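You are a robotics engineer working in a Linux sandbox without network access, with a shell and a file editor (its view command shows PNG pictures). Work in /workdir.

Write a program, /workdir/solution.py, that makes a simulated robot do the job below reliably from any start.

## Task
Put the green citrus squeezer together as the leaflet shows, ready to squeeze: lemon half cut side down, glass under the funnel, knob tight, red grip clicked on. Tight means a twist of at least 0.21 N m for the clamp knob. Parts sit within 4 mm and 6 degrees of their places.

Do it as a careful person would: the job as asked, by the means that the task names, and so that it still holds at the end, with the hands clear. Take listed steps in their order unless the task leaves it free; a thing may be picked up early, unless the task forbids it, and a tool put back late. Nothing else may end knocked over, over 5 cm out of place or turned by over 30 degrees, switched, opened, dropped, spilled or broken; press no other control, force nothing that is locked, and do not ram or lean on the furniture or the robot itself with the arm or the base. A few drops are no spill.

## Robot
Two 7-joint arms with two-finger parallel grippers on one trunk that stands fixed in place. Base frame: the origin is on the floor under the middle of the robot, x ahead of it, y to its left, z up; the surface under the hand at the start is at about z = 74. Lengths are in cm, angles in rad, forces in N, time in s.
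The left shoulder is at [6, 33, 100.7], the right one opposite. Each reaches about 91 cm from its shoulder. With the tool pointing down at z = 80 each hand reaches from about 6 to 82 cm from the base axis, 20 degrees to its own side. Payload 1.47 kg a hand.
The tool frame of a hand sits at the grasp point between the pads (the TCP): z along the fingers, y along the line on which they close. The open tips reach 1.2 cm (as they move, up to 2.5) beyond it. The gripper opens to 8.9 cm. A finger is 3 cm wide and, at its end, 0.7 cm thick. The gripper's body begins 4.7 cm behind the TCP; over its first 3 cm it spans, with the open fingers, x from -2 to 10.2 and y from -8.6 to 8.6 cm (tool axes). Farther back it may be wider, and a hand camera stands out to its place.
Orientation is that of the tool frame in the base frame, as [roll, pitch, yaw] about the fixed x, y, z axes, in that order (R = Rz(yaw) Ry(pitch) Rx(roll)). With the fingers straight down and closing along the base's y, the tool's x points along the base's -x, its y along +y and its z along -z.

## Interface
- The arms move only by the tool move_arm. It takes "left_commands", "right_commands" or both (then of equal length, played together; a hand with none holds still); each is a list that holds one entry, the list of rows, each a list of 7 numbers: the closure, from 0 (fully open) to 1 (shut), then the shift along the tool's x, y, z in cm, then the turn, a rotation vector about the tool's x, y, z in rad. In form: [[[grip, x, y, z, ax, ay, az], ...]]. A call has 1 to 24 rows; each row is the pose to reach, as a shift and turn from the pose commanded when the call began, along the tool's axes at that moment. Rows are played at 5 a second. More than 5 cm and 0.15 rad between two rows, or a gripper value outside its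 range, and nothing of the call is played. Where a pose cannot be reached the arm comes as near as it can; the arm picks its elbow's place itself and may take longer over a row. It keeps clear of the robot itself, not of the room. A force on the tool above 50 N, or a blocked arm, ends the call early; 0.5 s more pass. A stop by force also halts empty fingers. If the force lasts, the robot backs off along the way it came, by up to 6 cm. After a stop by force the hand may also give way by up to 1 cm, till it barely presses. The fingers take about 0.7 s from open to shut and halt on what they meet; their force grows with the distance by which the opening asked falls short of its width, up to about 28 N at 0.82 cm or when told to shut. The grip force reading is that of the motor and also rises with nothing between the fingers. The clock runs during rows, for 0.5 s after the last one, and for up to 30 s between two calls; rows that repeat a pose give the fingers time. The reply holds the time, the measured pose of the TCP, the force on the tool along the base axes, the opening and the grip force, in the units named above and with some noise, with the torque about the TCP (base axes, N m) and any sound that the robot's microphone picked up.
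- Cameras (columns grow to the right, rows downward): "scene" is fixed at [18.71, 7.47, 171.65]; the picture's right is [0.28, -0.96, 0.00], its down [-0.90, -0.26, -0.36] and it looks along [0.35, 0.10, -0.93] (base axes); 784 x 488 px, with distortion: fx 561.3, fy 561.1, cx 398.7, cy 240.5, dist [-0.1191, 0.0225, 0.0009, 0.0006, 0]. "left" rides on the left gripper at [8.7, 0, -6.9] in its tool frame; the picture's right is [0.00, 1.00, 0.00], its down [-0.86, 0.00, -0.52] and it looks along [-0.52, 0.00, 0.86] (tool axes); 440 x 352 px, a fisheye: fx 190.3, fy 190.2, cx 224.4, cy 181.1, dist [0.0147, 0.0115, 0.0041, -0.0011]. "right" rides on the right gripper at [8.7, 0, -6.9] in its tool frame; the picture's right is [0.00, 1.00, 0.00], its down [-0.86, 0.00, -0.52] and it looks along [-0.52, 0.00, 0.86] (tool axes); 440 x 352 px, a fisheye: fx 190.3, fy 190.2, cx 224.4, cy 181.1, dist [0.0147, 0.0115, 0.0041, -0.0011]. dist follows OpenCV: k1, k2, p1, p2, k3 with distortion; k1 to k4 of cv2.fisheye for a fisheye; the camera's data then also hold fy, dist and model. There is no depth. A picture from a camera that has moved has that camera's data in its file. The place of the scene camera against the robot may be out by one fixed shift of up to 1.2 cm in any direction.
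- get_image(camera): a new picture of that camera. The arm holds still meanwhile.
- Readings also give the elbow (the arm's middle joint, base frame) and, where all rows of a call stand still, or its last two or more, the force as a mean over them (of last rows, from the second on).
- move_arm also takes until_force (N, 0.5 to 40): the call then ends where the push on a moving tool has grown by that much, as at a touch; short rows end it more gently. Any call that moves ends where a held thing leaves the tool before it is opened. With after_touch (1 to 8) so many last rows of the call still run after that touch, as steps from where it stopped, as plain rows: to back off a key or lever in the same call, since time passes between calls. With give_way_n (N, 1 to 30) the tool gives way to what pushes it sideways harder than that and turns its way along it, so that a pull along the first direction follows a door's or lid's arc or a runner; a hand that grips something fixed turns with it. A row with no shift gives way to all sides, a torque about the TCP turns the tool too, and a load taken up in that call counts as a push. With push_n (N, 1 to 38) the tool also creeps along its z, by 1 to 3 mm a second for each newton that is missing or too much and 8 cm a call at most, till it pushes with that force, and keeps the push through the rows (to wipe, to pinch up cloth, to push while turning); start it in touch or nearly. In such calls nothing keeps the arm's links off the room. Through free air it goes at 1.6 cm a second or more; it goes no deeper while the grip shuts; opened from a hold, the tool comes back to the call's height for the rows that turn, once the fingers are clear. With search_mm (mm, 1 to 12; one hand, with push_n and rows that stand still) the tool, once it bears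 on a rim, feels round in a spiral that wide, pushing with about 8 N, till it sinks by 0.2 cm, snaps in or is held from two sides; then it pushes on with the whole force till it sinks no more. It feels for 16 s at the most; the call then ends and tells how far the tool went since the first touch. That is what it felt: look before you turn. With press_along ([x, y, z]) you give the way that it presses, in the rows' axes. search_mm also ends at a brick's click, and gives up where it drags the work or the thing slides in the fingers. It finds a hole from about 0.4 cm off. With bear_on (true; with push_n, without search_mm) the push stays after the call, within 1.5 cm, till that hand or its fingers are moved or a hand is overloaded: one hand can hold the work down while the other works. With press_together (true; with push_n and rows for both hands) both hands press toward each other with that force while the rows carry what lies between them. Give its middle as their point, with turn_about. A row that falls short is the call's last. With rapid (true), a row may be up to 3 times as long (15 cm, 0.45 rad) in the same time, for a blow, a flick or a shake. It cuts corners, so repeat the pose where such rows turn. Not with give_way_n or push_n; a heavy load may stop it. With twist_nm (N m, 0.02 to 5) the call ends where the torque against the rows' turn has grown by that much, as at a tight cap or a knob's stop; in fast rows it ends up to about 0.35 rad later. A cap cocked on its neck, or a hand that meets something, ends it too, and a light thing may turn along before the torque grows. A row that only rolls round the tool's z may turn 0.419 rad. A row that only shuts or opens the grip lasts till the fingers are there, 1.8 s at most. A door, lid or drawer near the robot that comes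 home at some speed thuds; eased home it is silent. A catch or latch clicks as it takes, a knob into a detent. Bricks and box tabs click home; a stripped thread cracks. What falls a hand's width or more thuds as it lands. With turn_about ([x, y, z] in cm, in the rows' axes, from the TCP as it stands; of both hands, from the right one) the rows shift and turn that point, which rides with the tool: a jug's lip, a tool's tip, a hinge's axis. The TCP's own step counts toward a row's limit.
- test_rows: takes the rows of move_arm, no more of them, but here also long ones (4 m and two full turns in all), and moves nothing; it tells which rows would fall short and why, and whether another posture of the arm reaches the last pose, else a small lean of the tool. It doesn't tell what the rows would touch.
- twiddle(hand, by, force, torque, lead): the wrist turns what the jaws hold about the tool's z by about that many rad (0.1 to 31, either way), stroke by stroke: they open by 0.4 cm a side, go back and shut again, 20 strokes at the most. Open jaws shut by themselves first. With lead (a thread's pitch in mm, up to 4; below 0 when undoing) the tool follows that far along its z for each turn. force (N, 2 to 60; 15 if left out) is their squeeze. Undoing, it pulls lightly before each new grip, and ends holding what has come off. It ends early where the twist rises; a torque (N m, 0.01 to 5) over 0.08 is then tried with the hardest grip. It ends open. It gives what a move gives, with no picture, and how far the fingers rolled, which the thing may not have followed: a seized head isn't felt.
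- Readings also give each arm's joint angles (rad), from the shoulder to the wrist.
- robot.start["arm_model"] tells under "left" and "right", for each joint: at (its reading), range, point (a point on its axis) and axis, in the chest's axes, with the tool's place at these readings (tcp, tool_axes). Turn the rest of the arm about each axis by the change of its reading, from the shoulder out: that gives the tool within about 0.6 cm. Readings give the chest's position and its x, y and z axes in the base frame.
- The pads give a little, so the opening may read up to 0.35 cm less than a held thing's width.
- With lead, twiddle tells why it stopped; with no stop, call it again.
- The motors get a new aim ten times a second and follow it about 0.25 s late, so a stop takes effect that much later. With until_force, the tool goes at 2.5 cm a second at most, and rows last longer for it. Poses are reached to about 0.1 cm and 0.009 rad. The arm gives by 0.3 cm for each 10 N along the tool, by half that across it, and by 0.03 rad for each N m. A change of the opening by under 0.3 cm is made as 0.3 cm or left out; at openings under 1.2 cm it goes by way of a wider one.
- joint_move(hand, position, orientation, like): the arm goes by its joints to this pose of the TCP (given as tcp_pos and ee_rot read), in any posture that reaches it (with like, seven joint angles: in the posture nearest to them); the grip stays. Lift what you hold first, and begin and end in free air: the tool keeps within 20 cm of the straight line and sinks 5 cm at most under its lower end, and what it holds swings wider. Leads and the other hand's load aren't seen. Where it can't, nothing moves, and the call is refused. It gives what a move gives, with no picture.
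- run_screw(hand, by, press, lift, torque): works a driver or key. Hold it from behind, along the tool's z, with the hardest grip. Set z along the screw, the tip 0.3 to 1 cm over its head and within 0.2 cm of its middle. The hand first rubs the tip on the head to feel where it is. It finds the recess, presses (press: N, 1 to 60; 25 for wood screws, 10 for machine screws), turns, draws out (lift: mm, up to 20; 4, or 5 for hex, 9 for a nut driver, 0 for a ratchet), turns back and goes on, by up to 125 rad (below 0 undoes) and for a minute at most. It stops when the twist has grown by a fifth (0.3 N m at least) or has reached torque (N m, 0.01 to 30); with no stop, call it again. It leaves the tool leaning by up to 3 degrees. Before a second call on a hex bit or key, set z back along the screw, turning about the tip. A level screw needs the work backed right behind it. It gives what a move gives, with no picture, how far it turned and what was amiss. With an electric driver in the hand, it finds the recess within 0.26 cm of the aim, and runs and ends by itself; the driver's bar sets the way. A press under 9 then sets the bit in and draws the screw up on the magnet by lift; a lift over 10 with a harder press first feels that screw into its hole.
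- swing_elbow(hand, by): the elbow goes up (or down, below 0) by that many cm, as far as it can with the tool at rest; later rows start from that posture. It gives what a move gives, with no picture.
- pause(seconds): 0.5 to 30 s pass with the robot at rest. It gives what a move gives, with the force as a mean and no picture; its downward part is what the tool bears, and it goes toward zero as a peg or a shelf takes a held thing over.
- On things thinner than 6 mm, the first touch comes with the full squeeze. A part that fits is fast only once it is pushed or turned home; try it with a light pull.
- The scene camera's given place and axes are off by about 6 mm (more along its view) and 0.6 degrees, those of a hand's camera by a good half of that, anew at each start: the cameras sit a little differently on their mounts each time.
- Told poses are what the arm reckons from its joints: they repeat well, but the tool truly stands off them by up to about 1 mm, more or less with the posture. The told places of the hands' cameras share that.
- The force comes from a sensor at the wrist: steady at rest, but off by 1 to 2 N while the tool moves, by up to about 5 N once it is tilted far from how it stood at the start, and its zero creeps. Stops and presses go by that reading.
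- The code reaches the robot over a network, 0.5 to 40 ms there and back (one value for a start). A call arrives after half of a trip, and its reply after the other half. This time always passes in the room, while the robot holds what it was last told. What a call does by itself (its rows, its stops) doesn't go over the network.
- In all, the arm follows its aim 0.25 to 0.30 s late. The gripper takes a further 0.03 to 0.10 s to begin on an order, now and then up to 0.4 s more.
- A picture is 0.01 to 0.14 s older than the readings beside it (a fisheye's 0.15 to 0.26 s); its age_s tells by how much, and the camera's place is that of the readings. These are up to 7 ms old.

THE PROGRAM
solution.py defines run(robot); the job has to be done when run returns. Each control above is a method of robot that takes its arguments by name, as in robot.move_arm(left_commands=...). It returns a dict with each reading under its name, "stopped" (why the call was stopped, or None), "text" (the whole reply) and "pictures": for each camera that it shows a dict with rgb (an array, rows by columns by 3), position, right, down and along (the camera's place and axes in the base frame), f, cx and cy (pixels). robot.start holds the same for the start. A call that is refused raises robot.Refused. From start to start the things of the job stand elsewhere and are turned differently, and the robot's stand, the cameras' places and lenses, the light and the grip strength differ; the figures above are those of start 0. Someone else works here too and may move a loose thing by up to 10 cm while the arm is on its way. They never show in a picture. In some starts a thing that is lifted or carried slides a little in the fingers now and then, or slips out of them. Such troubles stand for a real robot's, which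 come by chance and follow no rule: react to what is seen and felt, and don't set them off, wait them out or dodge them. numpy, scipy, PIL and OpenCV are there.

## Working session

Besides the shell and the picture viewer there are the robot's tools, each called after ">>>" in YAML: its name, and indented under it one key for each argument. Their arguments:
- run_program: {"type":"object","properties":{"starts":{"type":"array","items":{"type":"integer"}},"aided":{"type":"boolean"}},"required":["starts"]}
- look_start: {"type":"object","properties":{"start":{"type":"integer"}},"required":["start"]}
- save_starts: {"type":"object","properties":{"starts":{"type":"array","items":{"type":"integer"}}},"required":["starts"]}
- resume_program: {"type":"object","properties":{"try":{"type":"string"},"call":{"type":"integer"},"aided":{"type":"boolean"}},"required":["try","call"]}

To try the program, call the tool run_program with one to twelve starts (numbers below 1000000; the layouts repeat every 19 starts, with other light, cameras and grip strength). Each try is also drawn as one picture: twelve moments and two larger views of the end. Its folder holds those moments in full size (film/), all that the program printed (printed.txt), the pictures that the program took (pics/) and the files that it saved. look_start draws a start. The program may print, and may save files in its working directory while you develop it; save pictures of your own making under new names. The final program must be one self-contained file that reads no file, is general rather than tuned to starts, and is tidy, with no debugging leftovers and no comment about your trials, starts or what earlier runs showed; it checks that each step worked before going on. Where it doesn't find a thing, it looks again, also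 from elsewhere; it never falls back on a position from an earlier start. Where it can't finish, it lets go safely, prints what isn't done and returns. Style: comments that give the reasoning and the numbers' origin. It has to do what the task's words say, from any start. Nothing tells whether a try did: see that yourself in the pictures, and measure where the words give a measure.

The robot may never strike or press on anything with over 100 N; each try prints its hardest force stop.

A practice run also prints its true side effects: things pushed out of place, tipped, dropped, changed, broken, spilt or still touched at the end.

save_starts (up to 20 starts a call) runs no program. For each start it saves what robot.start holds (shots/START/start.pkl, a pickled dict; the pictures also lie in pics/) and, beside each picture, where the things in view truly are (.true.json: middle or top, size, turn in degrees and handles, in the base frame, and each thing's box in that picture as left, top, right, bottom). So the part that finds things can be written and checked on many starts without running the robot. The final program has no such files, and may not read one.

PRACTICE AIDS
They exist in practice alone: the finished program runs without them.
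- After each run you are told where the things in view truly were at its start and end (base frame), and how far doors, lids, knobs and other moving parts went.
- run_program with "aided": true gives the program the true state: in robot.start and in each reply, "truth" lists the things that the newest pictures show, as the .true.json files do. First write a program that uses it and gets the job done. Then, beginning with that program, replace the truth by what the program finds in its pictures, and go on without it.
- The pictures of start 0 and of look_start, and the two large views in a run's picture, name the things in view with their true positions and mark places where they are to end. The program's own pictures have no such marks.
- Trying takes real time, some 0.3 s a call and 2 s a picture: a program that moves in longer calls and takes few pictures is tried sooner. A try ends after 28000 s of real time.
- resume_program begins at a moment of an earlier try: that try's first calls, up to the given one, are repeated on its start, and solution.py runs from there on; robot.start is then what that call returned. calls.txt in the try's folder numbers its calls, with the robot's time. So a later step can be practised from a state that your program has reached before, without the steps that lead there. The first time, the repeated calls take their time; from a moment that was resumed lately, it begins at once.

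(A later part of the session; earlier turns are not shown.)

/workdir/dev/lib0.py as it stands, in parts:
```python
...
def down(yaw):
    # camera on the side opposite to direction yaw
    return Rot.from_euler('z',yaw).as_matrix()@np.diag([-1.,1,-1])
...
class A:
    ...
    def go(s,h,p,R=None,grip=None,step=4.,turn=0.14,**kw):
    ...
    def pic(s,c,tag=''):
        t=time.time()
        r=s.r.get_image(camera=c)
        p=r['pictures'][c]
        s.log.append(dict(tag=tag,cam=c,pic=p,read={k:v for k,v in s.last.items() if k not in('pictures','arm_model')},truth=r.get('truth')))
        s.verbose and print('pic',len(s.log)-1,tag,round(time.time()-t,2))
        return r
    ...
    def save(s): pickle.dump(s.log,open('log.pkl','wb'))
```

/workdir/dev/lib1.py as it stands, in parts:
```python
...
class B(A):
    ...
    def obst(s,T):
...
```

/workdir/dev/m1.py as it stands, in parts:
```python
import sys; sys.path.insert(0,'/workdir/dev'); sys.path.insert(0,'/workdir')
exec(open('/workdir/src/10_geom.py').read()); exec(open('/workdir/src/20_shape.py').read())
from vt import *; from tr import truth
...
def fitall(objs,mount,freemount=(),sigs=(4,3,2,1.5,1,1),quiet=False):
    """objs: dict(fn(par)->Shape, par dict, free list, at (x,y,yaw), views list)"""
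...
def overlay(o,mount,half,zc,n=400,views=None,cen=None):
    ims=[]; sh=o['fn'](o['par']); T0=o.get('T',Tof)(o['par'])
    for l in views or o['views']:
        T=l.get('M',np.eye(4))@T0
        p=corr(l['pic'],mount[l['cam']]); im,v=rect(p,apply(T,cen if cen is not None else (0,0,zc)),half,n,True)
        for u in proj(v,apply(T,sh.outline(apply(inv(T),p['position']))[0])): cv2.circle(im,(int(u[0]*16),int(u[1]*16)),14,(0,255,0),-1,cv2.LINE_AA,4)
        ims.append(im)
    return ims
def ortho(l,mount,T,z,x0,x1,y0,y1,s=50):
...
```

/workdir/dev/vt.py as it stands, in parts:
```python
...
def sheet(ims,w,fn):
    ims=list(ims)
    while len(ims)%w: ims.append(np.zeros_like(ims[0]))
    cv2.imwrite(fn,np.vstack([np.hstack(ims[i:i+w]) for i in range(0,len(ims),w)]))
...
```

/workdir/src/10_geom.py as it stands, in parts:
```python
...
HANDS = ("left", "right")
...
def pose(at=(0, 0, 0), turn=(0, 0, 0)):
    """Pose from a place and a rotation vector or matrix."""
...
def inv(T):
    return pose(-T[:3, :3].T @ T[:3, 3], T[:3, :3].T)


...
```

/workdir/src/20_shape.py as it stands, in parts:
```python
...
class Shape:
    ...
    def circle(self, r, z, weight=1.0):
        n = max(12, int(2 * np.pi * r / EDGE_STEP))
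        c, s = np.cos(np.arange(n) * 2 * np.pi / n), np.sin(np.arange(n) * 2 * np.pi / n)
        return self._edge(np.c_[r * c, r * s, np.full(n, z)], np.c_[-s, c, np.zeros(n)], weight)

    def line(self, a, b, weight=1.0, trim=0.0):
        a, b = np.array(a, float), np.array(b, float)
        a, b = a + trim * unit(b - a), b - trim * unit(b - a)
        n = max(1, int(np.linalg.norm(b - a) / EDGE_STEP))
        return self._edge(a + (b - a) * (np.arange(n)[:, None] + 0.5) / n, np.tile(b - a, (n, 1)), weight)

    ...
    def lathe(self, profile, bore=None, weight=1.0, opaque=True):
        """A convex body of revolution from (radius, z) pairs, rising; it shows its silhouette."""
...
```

View /workdir/v/a.png

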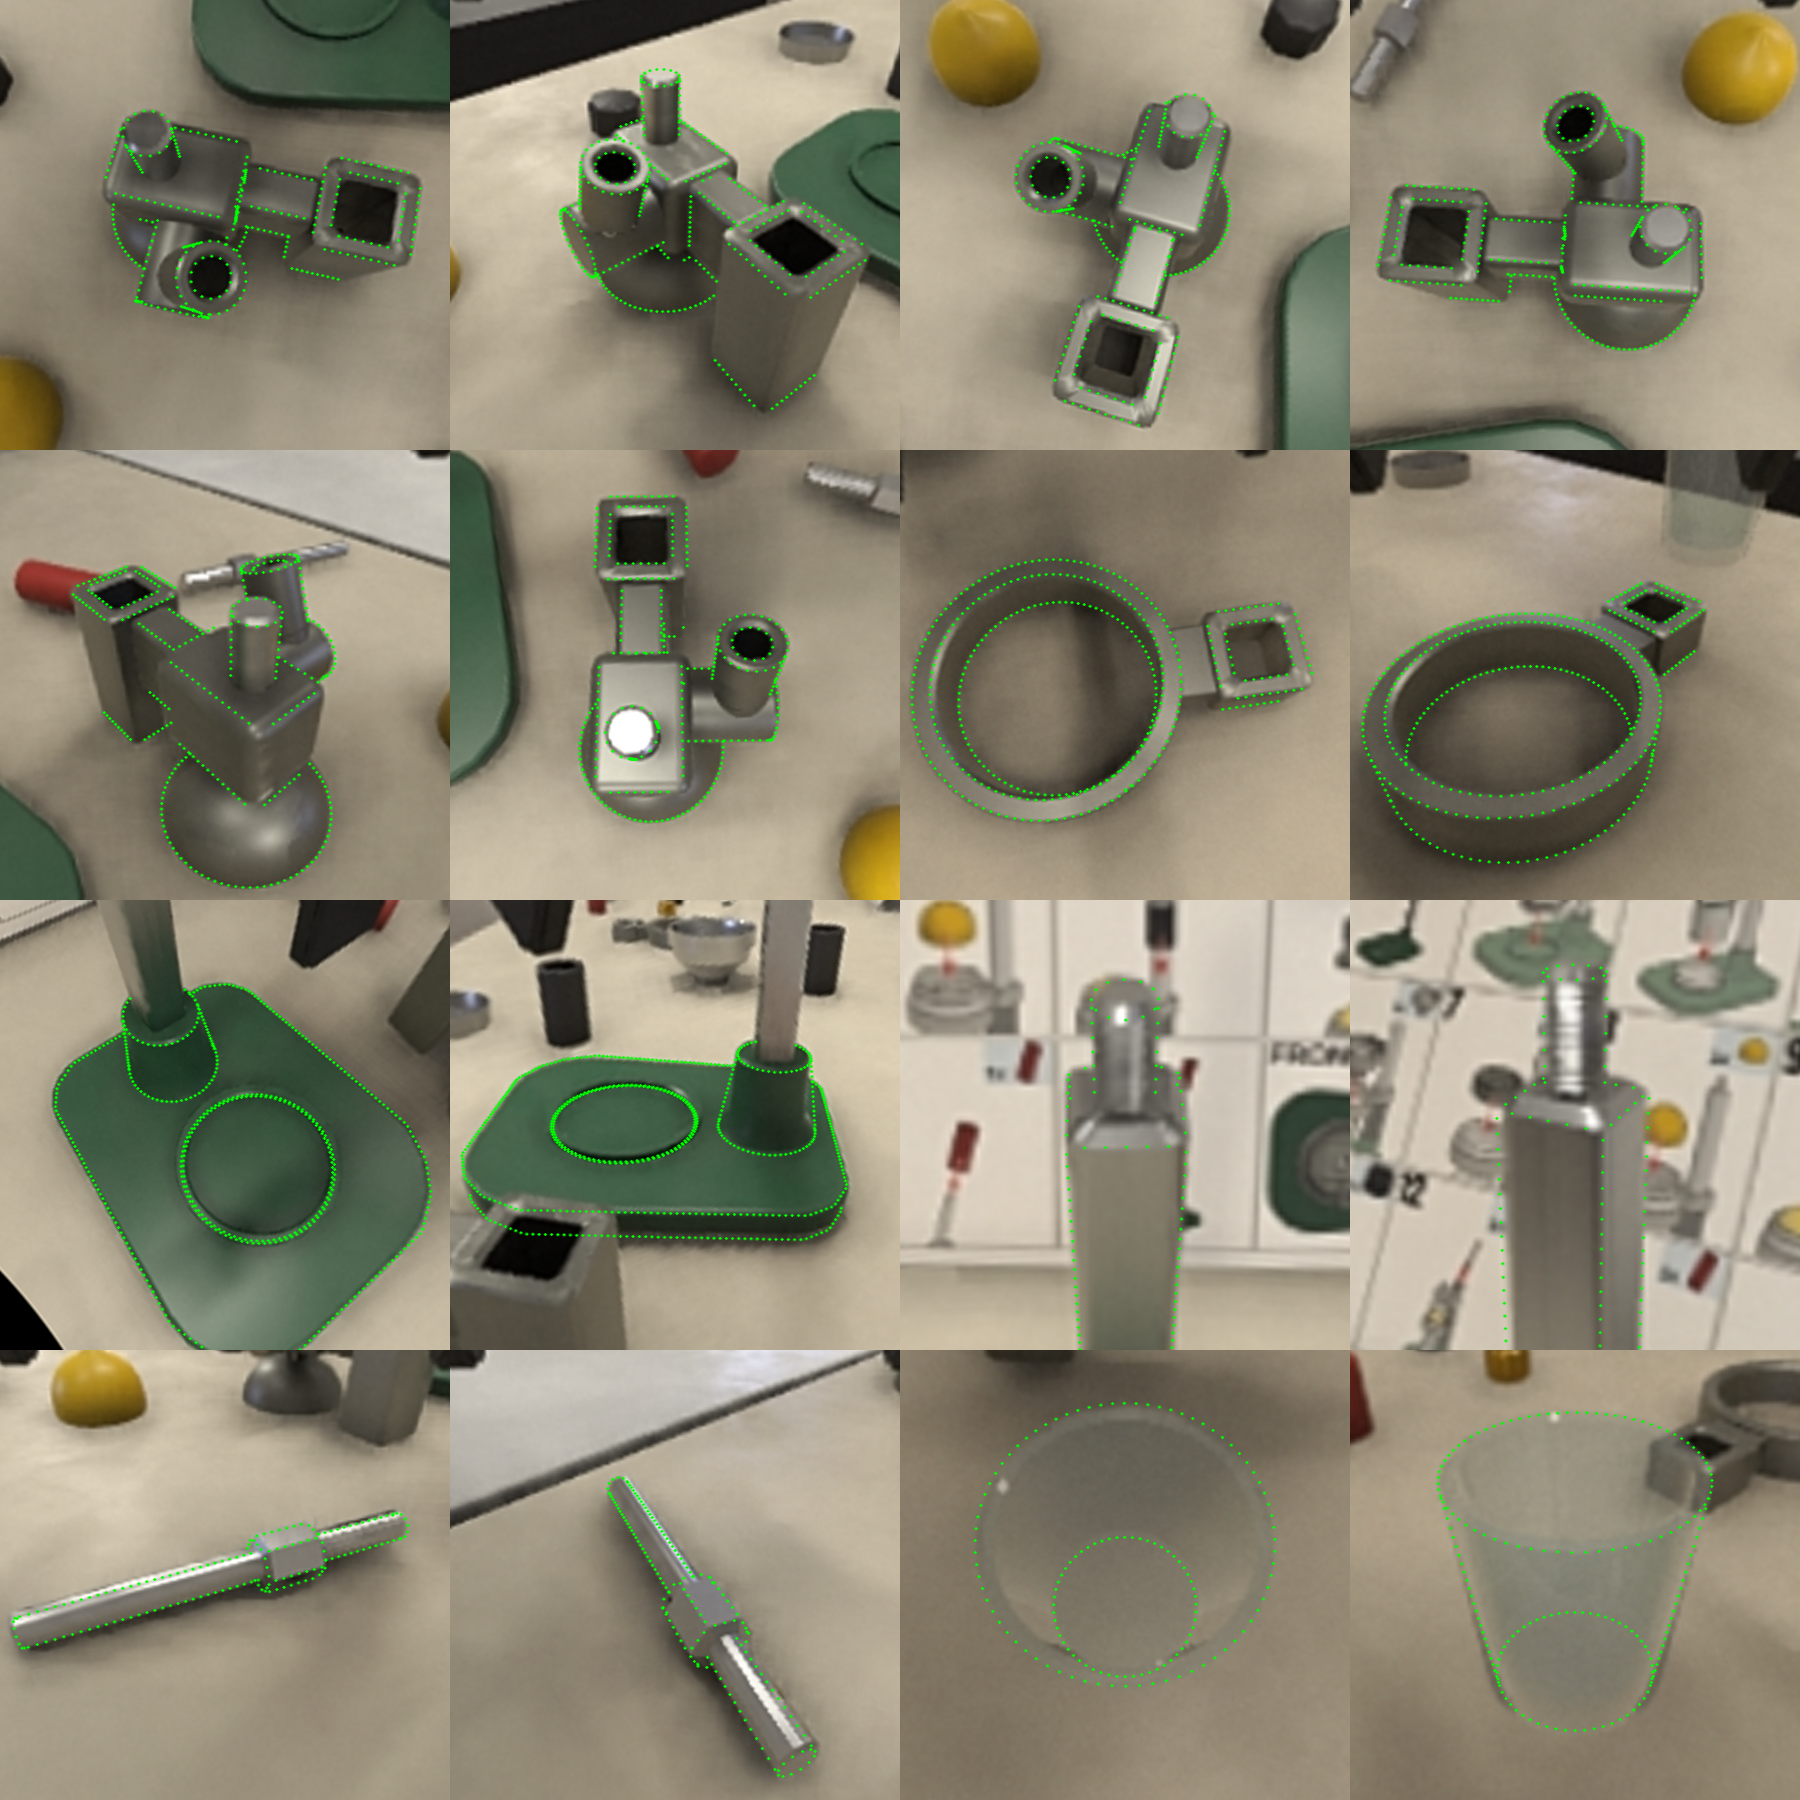

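```bash
cd /workdir; cat > dev/e4.py <<'E'
def run(robot):
    a=B(robot); a.obst(robot.start['truth'])
    def shot(c,tag):
        a.last=robot.pause(seconds=0.8); a.pic(c,tag)
    # own fingers at several openings, over bare table
    a.go('left',[40,60,108],down(0))
    a.go('right',[45,-20,95],down(-1.2))
    for g in (0,.2,.4,.6,.8,1):
        a.go('right',[45,-20,95],down(-1.2),grip=g); shot('right','fing')
    a.go('right',[40,-5,105],down(0),grip=0)
    R=down(-np.pi/2)@Rot.from_euler('y',-1.0).as_matrix()
    a.go('left',[40,38,112],down(0)@Rot.from_euler('x',-0.0).as_matrix())
    a.go('left',[40,33,112],down(-.5))
    print(robot.joint_move(hand='left',position=[40,22,112],orientation=list(Rot.from_matrix(R).as_euler('xyz')))['text'][-300:])
    a.last=robot.pause(seconds=.5)
    for y,g in ((0,0),(0,.65),(-np.pi/2,.65),(-np.pi/2,0),(-np.pi,0)):
        a.go('right',[40,-5,105],down(y),grip=g); shot('left','hand')
    a.pic('scene')
    a.save()
E
cat dev/lib1.py dev/e4.py > solution.py
```

```text
(no output)
```

>>> run_program:
  starts: [0]
  aided: true

```text
start 0: the program ran to its end; ended at 46 s after 41 calls; force stops 0; side effects: none; picture: runs/006_start0/film.png
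truly, at the start (base frame, cm): squeezer stand middle [57.6, 10.0, 85.8], turned -87.0 degrees; drip dish middle [40.8, 22.4, 74.7], turned 119.0 degrees; juice glass middle [38.8, 44.5, 76.8], turned 64.0 degrees; spacer sleeve middle [66.4, 32.8, 76.4], turned 38.0 degrees; spacer sleeve middle [49.8, 21.1, 76.4], turned -106.0 degrees; funnel bracket middle [52.4, 47.2, 74.9], turned 87.0 degrees; juice funnel middle [57.9, 34.1, 76.2], turned -44.0 degrees; round strainer middle [36.4, -17.1, 74.8], turned 117.0 degrees; small lemon half middle [45.3, -11.2, 75.7], turned 104.0 degrees; squeezer head middle [53.2, -2.5, 78.1], turned -95.0 degrees; lever rod middle [60.6, -15.5, 74.7], turned 69.0 degrees; clamp knob middle [40.6, 2.9, 75.0], turned 63.0 degrees; lever grip middle [66.3, -5.0, 75.2], turned 137.0 degrees
truly, at the end (base frame, cm): squeezer stand middle [57.6, 10.0, 85.8], turned -87.0 degrees; drip dish middle [40.8, 22.4, 74.7], turned 119.0 degrees; juice glass middle [38.8, 44.5, 76.8], turned 64.0 degrees; spacer sleeve middle [66.4, 32.8, 76.4], turned 38.0 degrees; spacer sleeve middle [49.8, 21.1, 76.4], turned -106.0 degrees; funnel bracket middle [52.4, 47.2, 74.9], turned 87.0 degrees; juice funnel middle [57.9, 34.1, 76.2], turned -44.0 degrees; round strainer middle [36.4, -17.1, 74.8], turned 117.0 degrees; small lemon half middle [45.3, -11.2, 75.7], turned 104.0 degrees; squeezer head middle [53.2, -2.5, 78.1], turned -95.0 degrees; lever rod middle [60.6, -15.5, 74.7], turned 69.0 degrees; clamp knob middle [40.6, 2.9, 75.0], turned 63.0 degrees; lever grip middle [66.3, -5.0, 75.2], turned 137.0 degrees
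0.4, -0.1]
right_moment: [-0.07, 0.01, 0.01]
right_finger_gap: 8.88
right_gripper_force: 0.1
right_joint angles: [0.761, -0.14, -0.066, 1.953, -0.009, 1.321, -2.447]
right_elbow: [7.07, -32.5, 130.4]
chest position: [-0.02, 0.01, 100.7]
chest axes: [[1.0, 0.0, 0.0], [0.0, 1.0, 0.0], [0.0, 0.0, 1.0]]
```

```bash
cd /workdir/dev; cat > m5.py <<'E'
from m2 import *
mount=pickle.load(open('/workdir/dev/mount0.pkl','rb'))
K=pickle.load(open('/workdir/runs/006_start0/log.pkl','rb'))
def tool(l,h): return pose(l['read'][h+'_tcp_pos'],Rotation.from_euler('xyz',l['read'][h+'_ee_rot']).as_matrix())
if __name__=='__main__':
    print([(i,l['tag'],l['read']['right_finger_gap']) for i,l in enumerate(K)])
    XZ=pose(turn=np.array([[1,0,0],[0,0,-1],[0,1,0]]).T.T); YZ=pose(turn=np.array([[0,0,1],[1,0,0],[0,1,0]]))
    ims=[ortho(K[6],mount,tool(K[6],'right')@XZ,0,-12,12,-30,4,24),ortho(K[8],mount,tool(K[8],'right')@YZ,0,-12,12,-30,4,24),ortho(K[9],mount,tool(K[9],'right')@YZ,0,-12,12,-30,4,24)]
    sheet(ims,3,'/workdir/v/a.png')
    for l in K[:6]:
        p=l['pic']; print(np.round(inv(tool(l,'right'))@pose(p['position'],np.array([p['right'],p['down'],p['along']]).T),3)[:3].tolist())
    ims=[ortho(K[i],mount,tool(K[i],'right')@YZ,1.5,-7,7,-4,4,60) for i in (0,2,4,5)]
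    sheet(ims,2,'/workdir/v/b.png')
E
python3 m5.py
```

```text
[(0, 'fing', 8.88), (1, 'fing', 7.08), (2, 'fing', 5.28), (3, 'fing', 3.6), (4, 'fing', 1.8), (5, 'fing', 0.0), (6, 'hand', 8.88), (7, 'hand', 3.12), (8, 'hand', 3.12), (9, 'hand', 8.88), (10, 'hand', 8.88), (11, '', 8.88)]
[[-0.0, -0.856, -0.517, 8.63], [1.0, -0.0, 0.0, -0.006], [-0.0, -0.518, 0.856, -6.943]]
[[-0.0, -0.856, -0.517, 8.633], [1.0, -0.0, -0.0, -0.011], [0.0, -0.517, 0.856, -6.926]]
[[-0.0, -0.856, -0.516, 8.627], [1.0, -0.0, 0.0, -0.031], [-0.001, -0.516, 0.857, -6.951]]
[[-0.002, -0.856, -0.517, 8.619], [1.0, -0.001, -0.002, 0.016], [0.001, -0.517, 0.856, -6.926]]
[[-0.002, -0.856, -0.517, 8.654], [1.0, -0.001, -0.001, -0.008], [0.0, -0.517, 0.856, -6.924]]
[[-0.002, -0.856, -0.517, 8.648], [1.0, -0.002, -0.0, 0.016], [-0.001, -0.517, 0.856, -6.934]]
```

View /workdir/v/a.png

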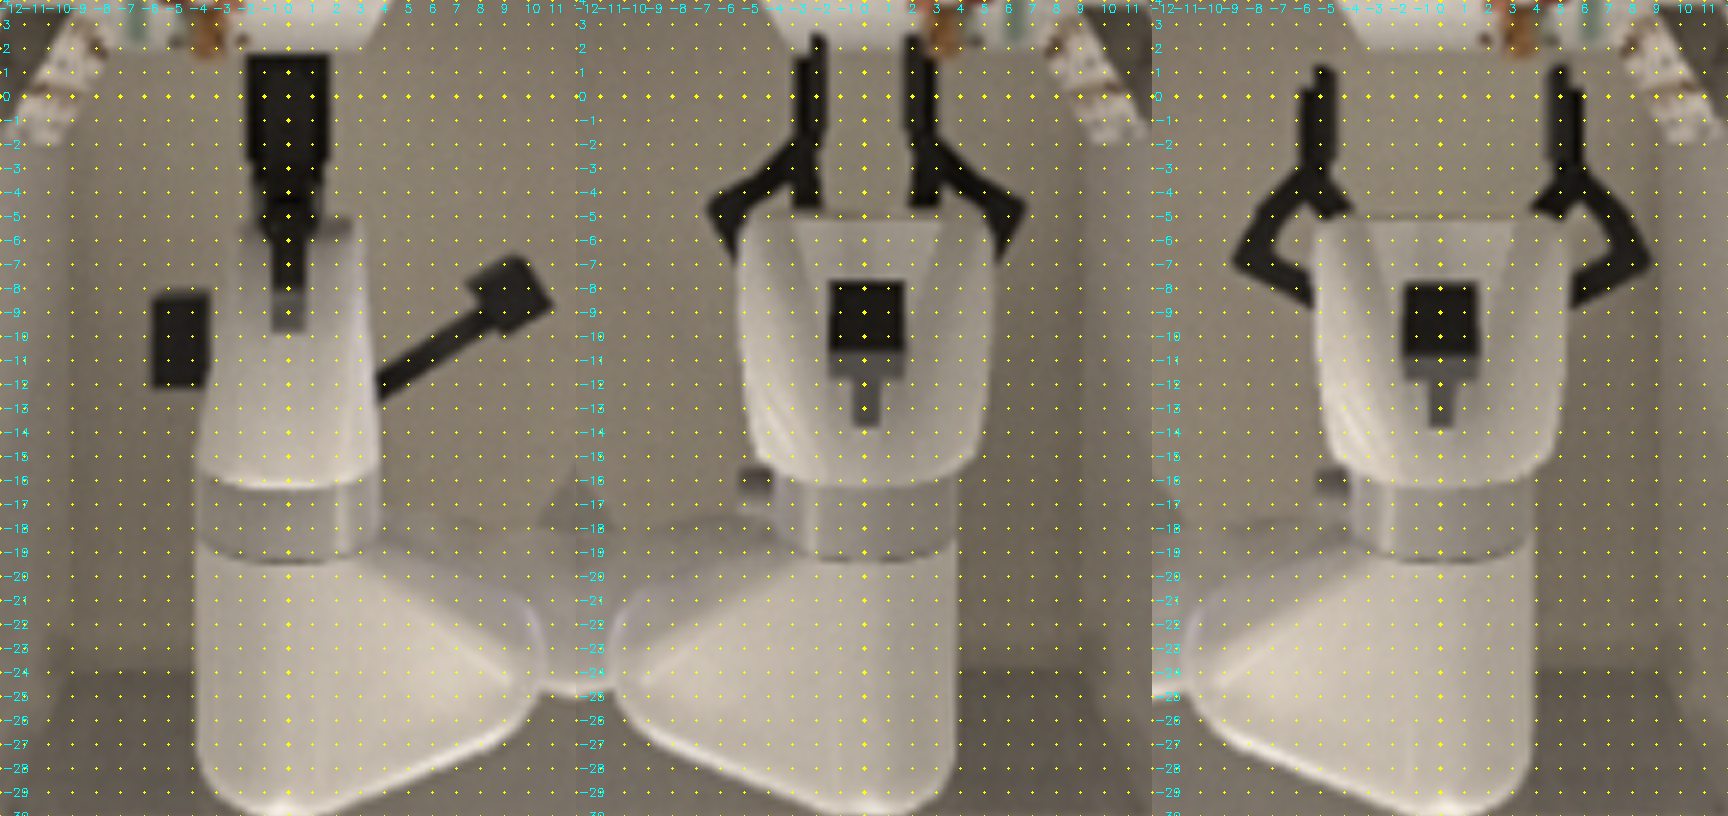

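View /workdir/v/b.png

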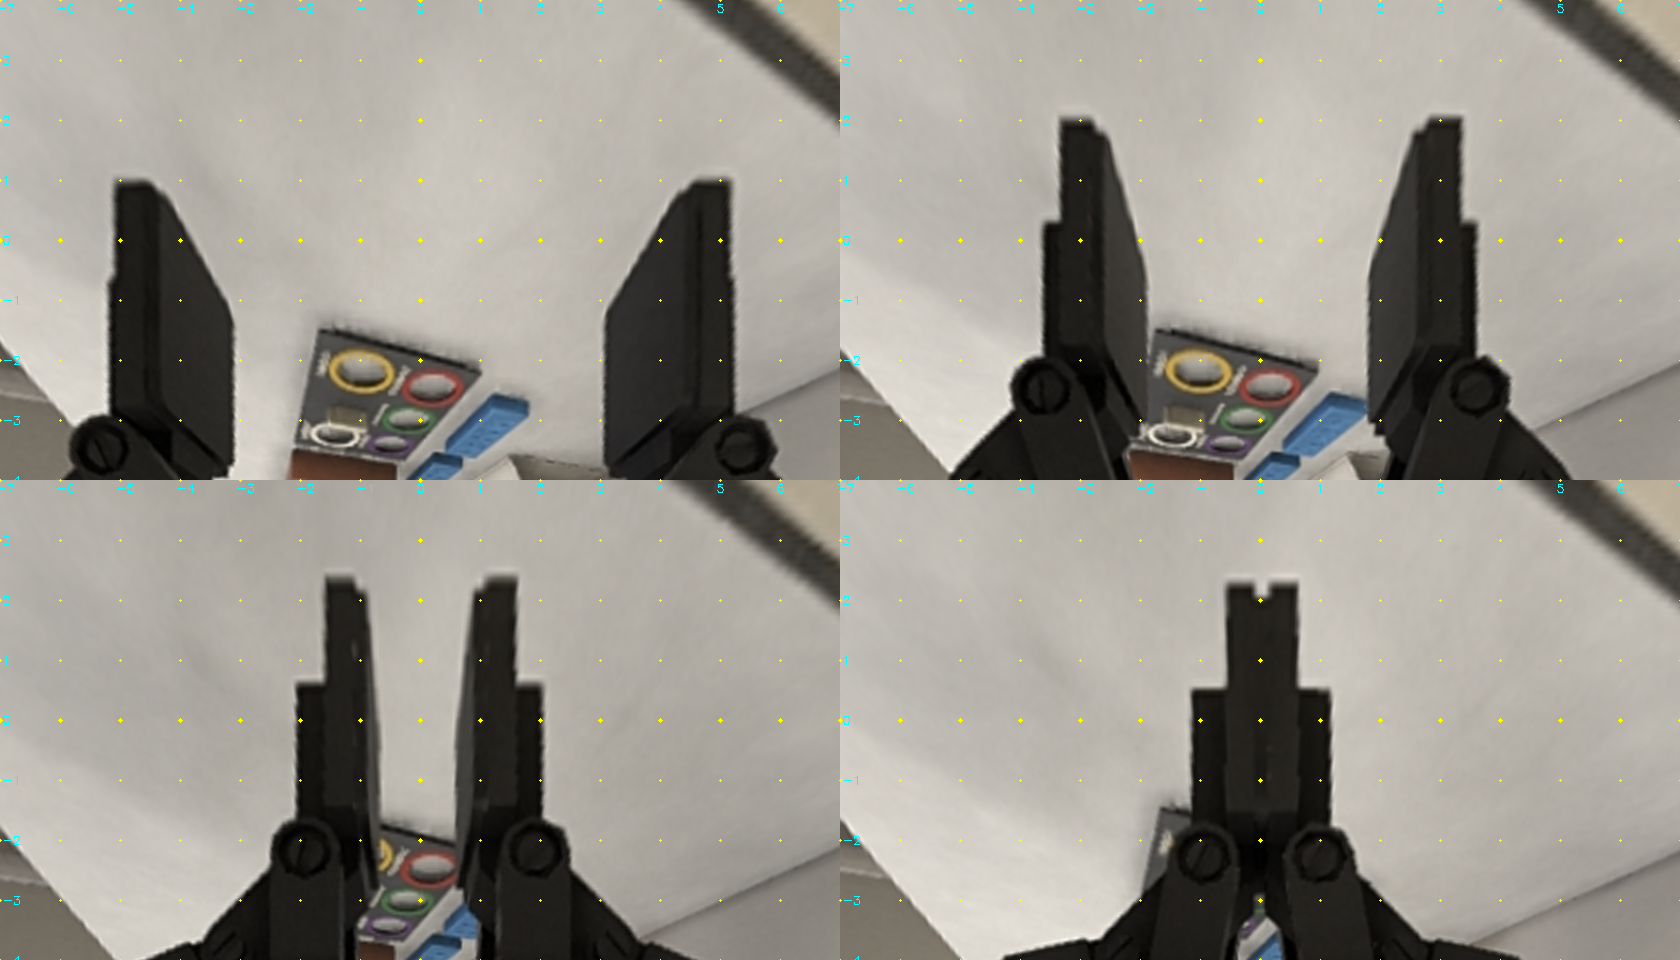

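```bash
cd /workdir; python3 - <<'E'
import pickle,numpy as np,sys
exec(open('src/10_geom.py').read())
for s in (0,1,5,7,12,16):
    d=pickle.load(open(f'shots/{s}/start.pkl','rb'))
    for h in HANDS:
        p=d['pictures'][h]; T=pose(d[h+'_tcp_pos'],Rotation.from_euler('xyz',d[h+'_ee_rot']).as_matrix())
        M=inv(T)@pose(p['position'],np.array([p['right'],p['down'],p['along']]).T); print(s,h,M[:3,3].round(3),M[:3,2].round(4),p['cx'],p['cy'],p['dist'],p['rgb'].shape)
E
cp src/20_shape.py dev/shape_dev.py; sed -i "s#/workdir/src/20_shape.py#/workdir/dev/shape_dev.py#" dev/m1.py
cd dev; cat > m6.py <<'E'
from m5 import *
def tipz(gap): return -2.99+np.sqrt(30.25-(gap/2-0.9)**2)
def finger(gap):
    def fn(p):
        s=Shape(); t=tipz(gap)+p['t']; g=gap/2+p['g']
        for k in(-1,1):
            s.line((p['w'],k*(g+.25),t),(p['w'],k*(g+p['th']-.1),t),3).line((p['w'],k*(g+p['th']),t-.2),(p['w'],k*(g+p['th']),t-1.3))
            if gap>3: s.line((p['w2']-.3,k*g,t-p['t2']),(-p['w2']+.3,k*g,t-p['t2'])).line((-p['w2'],k*g,t-.6),(-p['w2'],k*g,t-3.))
        return s
    return fn
par=dict(t=-.15,g=0.,w=1.55,th=.68,w2=1.45,t2=.2)
O=[dict(name='f',fn=finger(l['read']['right_finger_gap']),par=par,free=list(par) if i==0 else [],views=[l],T=(lambda p,l=l:pose(l['pic']['position'],np.array([l['pic']['right'],l['pic']['down'],l['pic']['along']]).T)@inv(pose((8.635,0,-6.935),np.array([[0,-.856,-.517],[1,0,0],[0,-.517,.856]]))))) for i,l in enumerate(K[:6])]
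fitall(O,mount,(),(2,1.5,1,1))
O[0]['free']=[]; m2={'right':mount['right'].copy()}; fitall(O,m2,('right',),(1,1)); print(mount['right'].round(4))
sheet([overlay(o,mount,7,0,500)[0] for o in O],3,'/workdir/v/a.png')
def funnel(p): return Shape().circle(3.51,4.42).lathe([(p['r0'],p['z0']),(p['r1'],p['z1']),(p['r2'],3.4),(3.51,4.42)]).circle(p['r1'],p['z1'])
o=dict(name='fun',fn=funnel,par=dict(x=57.931,y=34.171,r0=1.3,z0=.9,r1=3.05,z1=2.25,r2=3.3),free='r0 r1 z1 r2'.split(),views=[L[64],L[66],L[68],L[15]]); fitall([o],mount,(),(2,1,1))
E
python3 m6.py
```

```text
0 left [ 8.636  0.017 -6.987] [-5.171e-01  4.000e-04  8.559e-01] 224.4 181.1 [ 0.0147  0.0115  0.0041 -0.0011] (352, 440, 3)
0 right [ 8.67  -0.056 -6.93 ] [-5.169e-01 -3.000e-04  8.560e-01] 224.4 181.1 [ 0.0147  0.0115  0.0041 -0.0011] (352, 440, 3)
1 left [ 8.68   0.029 -6.98 ] [-0.5178  0.001   0.8556] 224.4 181.1 [ 0.0147  0.0115  0.0041 -0.0011] (352, 440, 3)
1 right [ 8.654 -0.055 -6.903] [-0.5185  0.0021  0.8551] 224.4 181.1 [ 0.0147  0.0115  0.0041 -0.0011] (352, 440, 3)
5 left [ 8.62  -0.022 -6.9  ] [-5.166e-01  2.000e-04  8.563e-01] 224.4 181.1 [ 0.0147  0.0115  0.0041 -0.0011] (352, 440, 3)
5 right [ 8.67   0.044 -6.95 ] [-5.17e-01  5.00e-04  8.56e-01] 224.4 181.1 [ 0.0147  0.0115  0.0041 -0.0011] (352, 440, 3)
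7 left [ 8.65  -0.011 -6.99 ] [-0.5171  0.0015  0.856 ] 224.4 181.1 [ 0.0147  0.0115  0.0041 -0.0011] (352, 440, 3)
7 right [ 8.68   0.022 -6.9  ] [-0.5172  0.002   0.8559] 224.4 181.1 [ 0.0147  0.0115  0.0041 -0.0011] (352, 440, 3)
12 left [ 8.69e+00 -8.00e-03 -7.00e+00] [-5.158e-01 -5.000e-04  8.567e-01] 224.4 181.1 [ 0.0147  0.0115  0.0041 -0.0011] (352, 440, 3)
12 right [ 8.654  0.053 -6.953] [-0.516  -0.0014  0.8566] 224.4 181.1 [ 0.0147  0.0115  0.0041 -0.0011] (352, 440, 3)
16 left [ 8.68  -0.019 -6.99 ] [-0.5172  0.0011  0.8558] 224.4 181.1 [ 0.0147  0.0115  0.0041 -0.0011] (352, 440, 3)
16 right [ 8.64  -0.018 -6.92 ] [-0.5177  0.0012  0.8556] 224.4 181.1 [ 0.0147  0.0115  0.0041 -0.0011] (352, 440, 3)
median res 0.449 {}
f {'t': -0.394, 'g': -0.045, 'w': 1.678, 'th': 0.657, 'w2': 1.326, 't2': -0.157}
f {}
f {}
f {}
f {}
f {}
median res 0.201 {'right': [0.0737, 0.3059, -0.4884, 0.0281, 0.007, -0.0011]}
f {}
f {}
f {}
f {}
f {}
f {}
[ 0.1646 -0.0692 -0.4028 -0.006  -0.0013  0.0049]
median res 0.351 {}
fun {'r0': 0.536, 'r1': 3.008, 'z1': 2.143, 'r2': 3.064}
```

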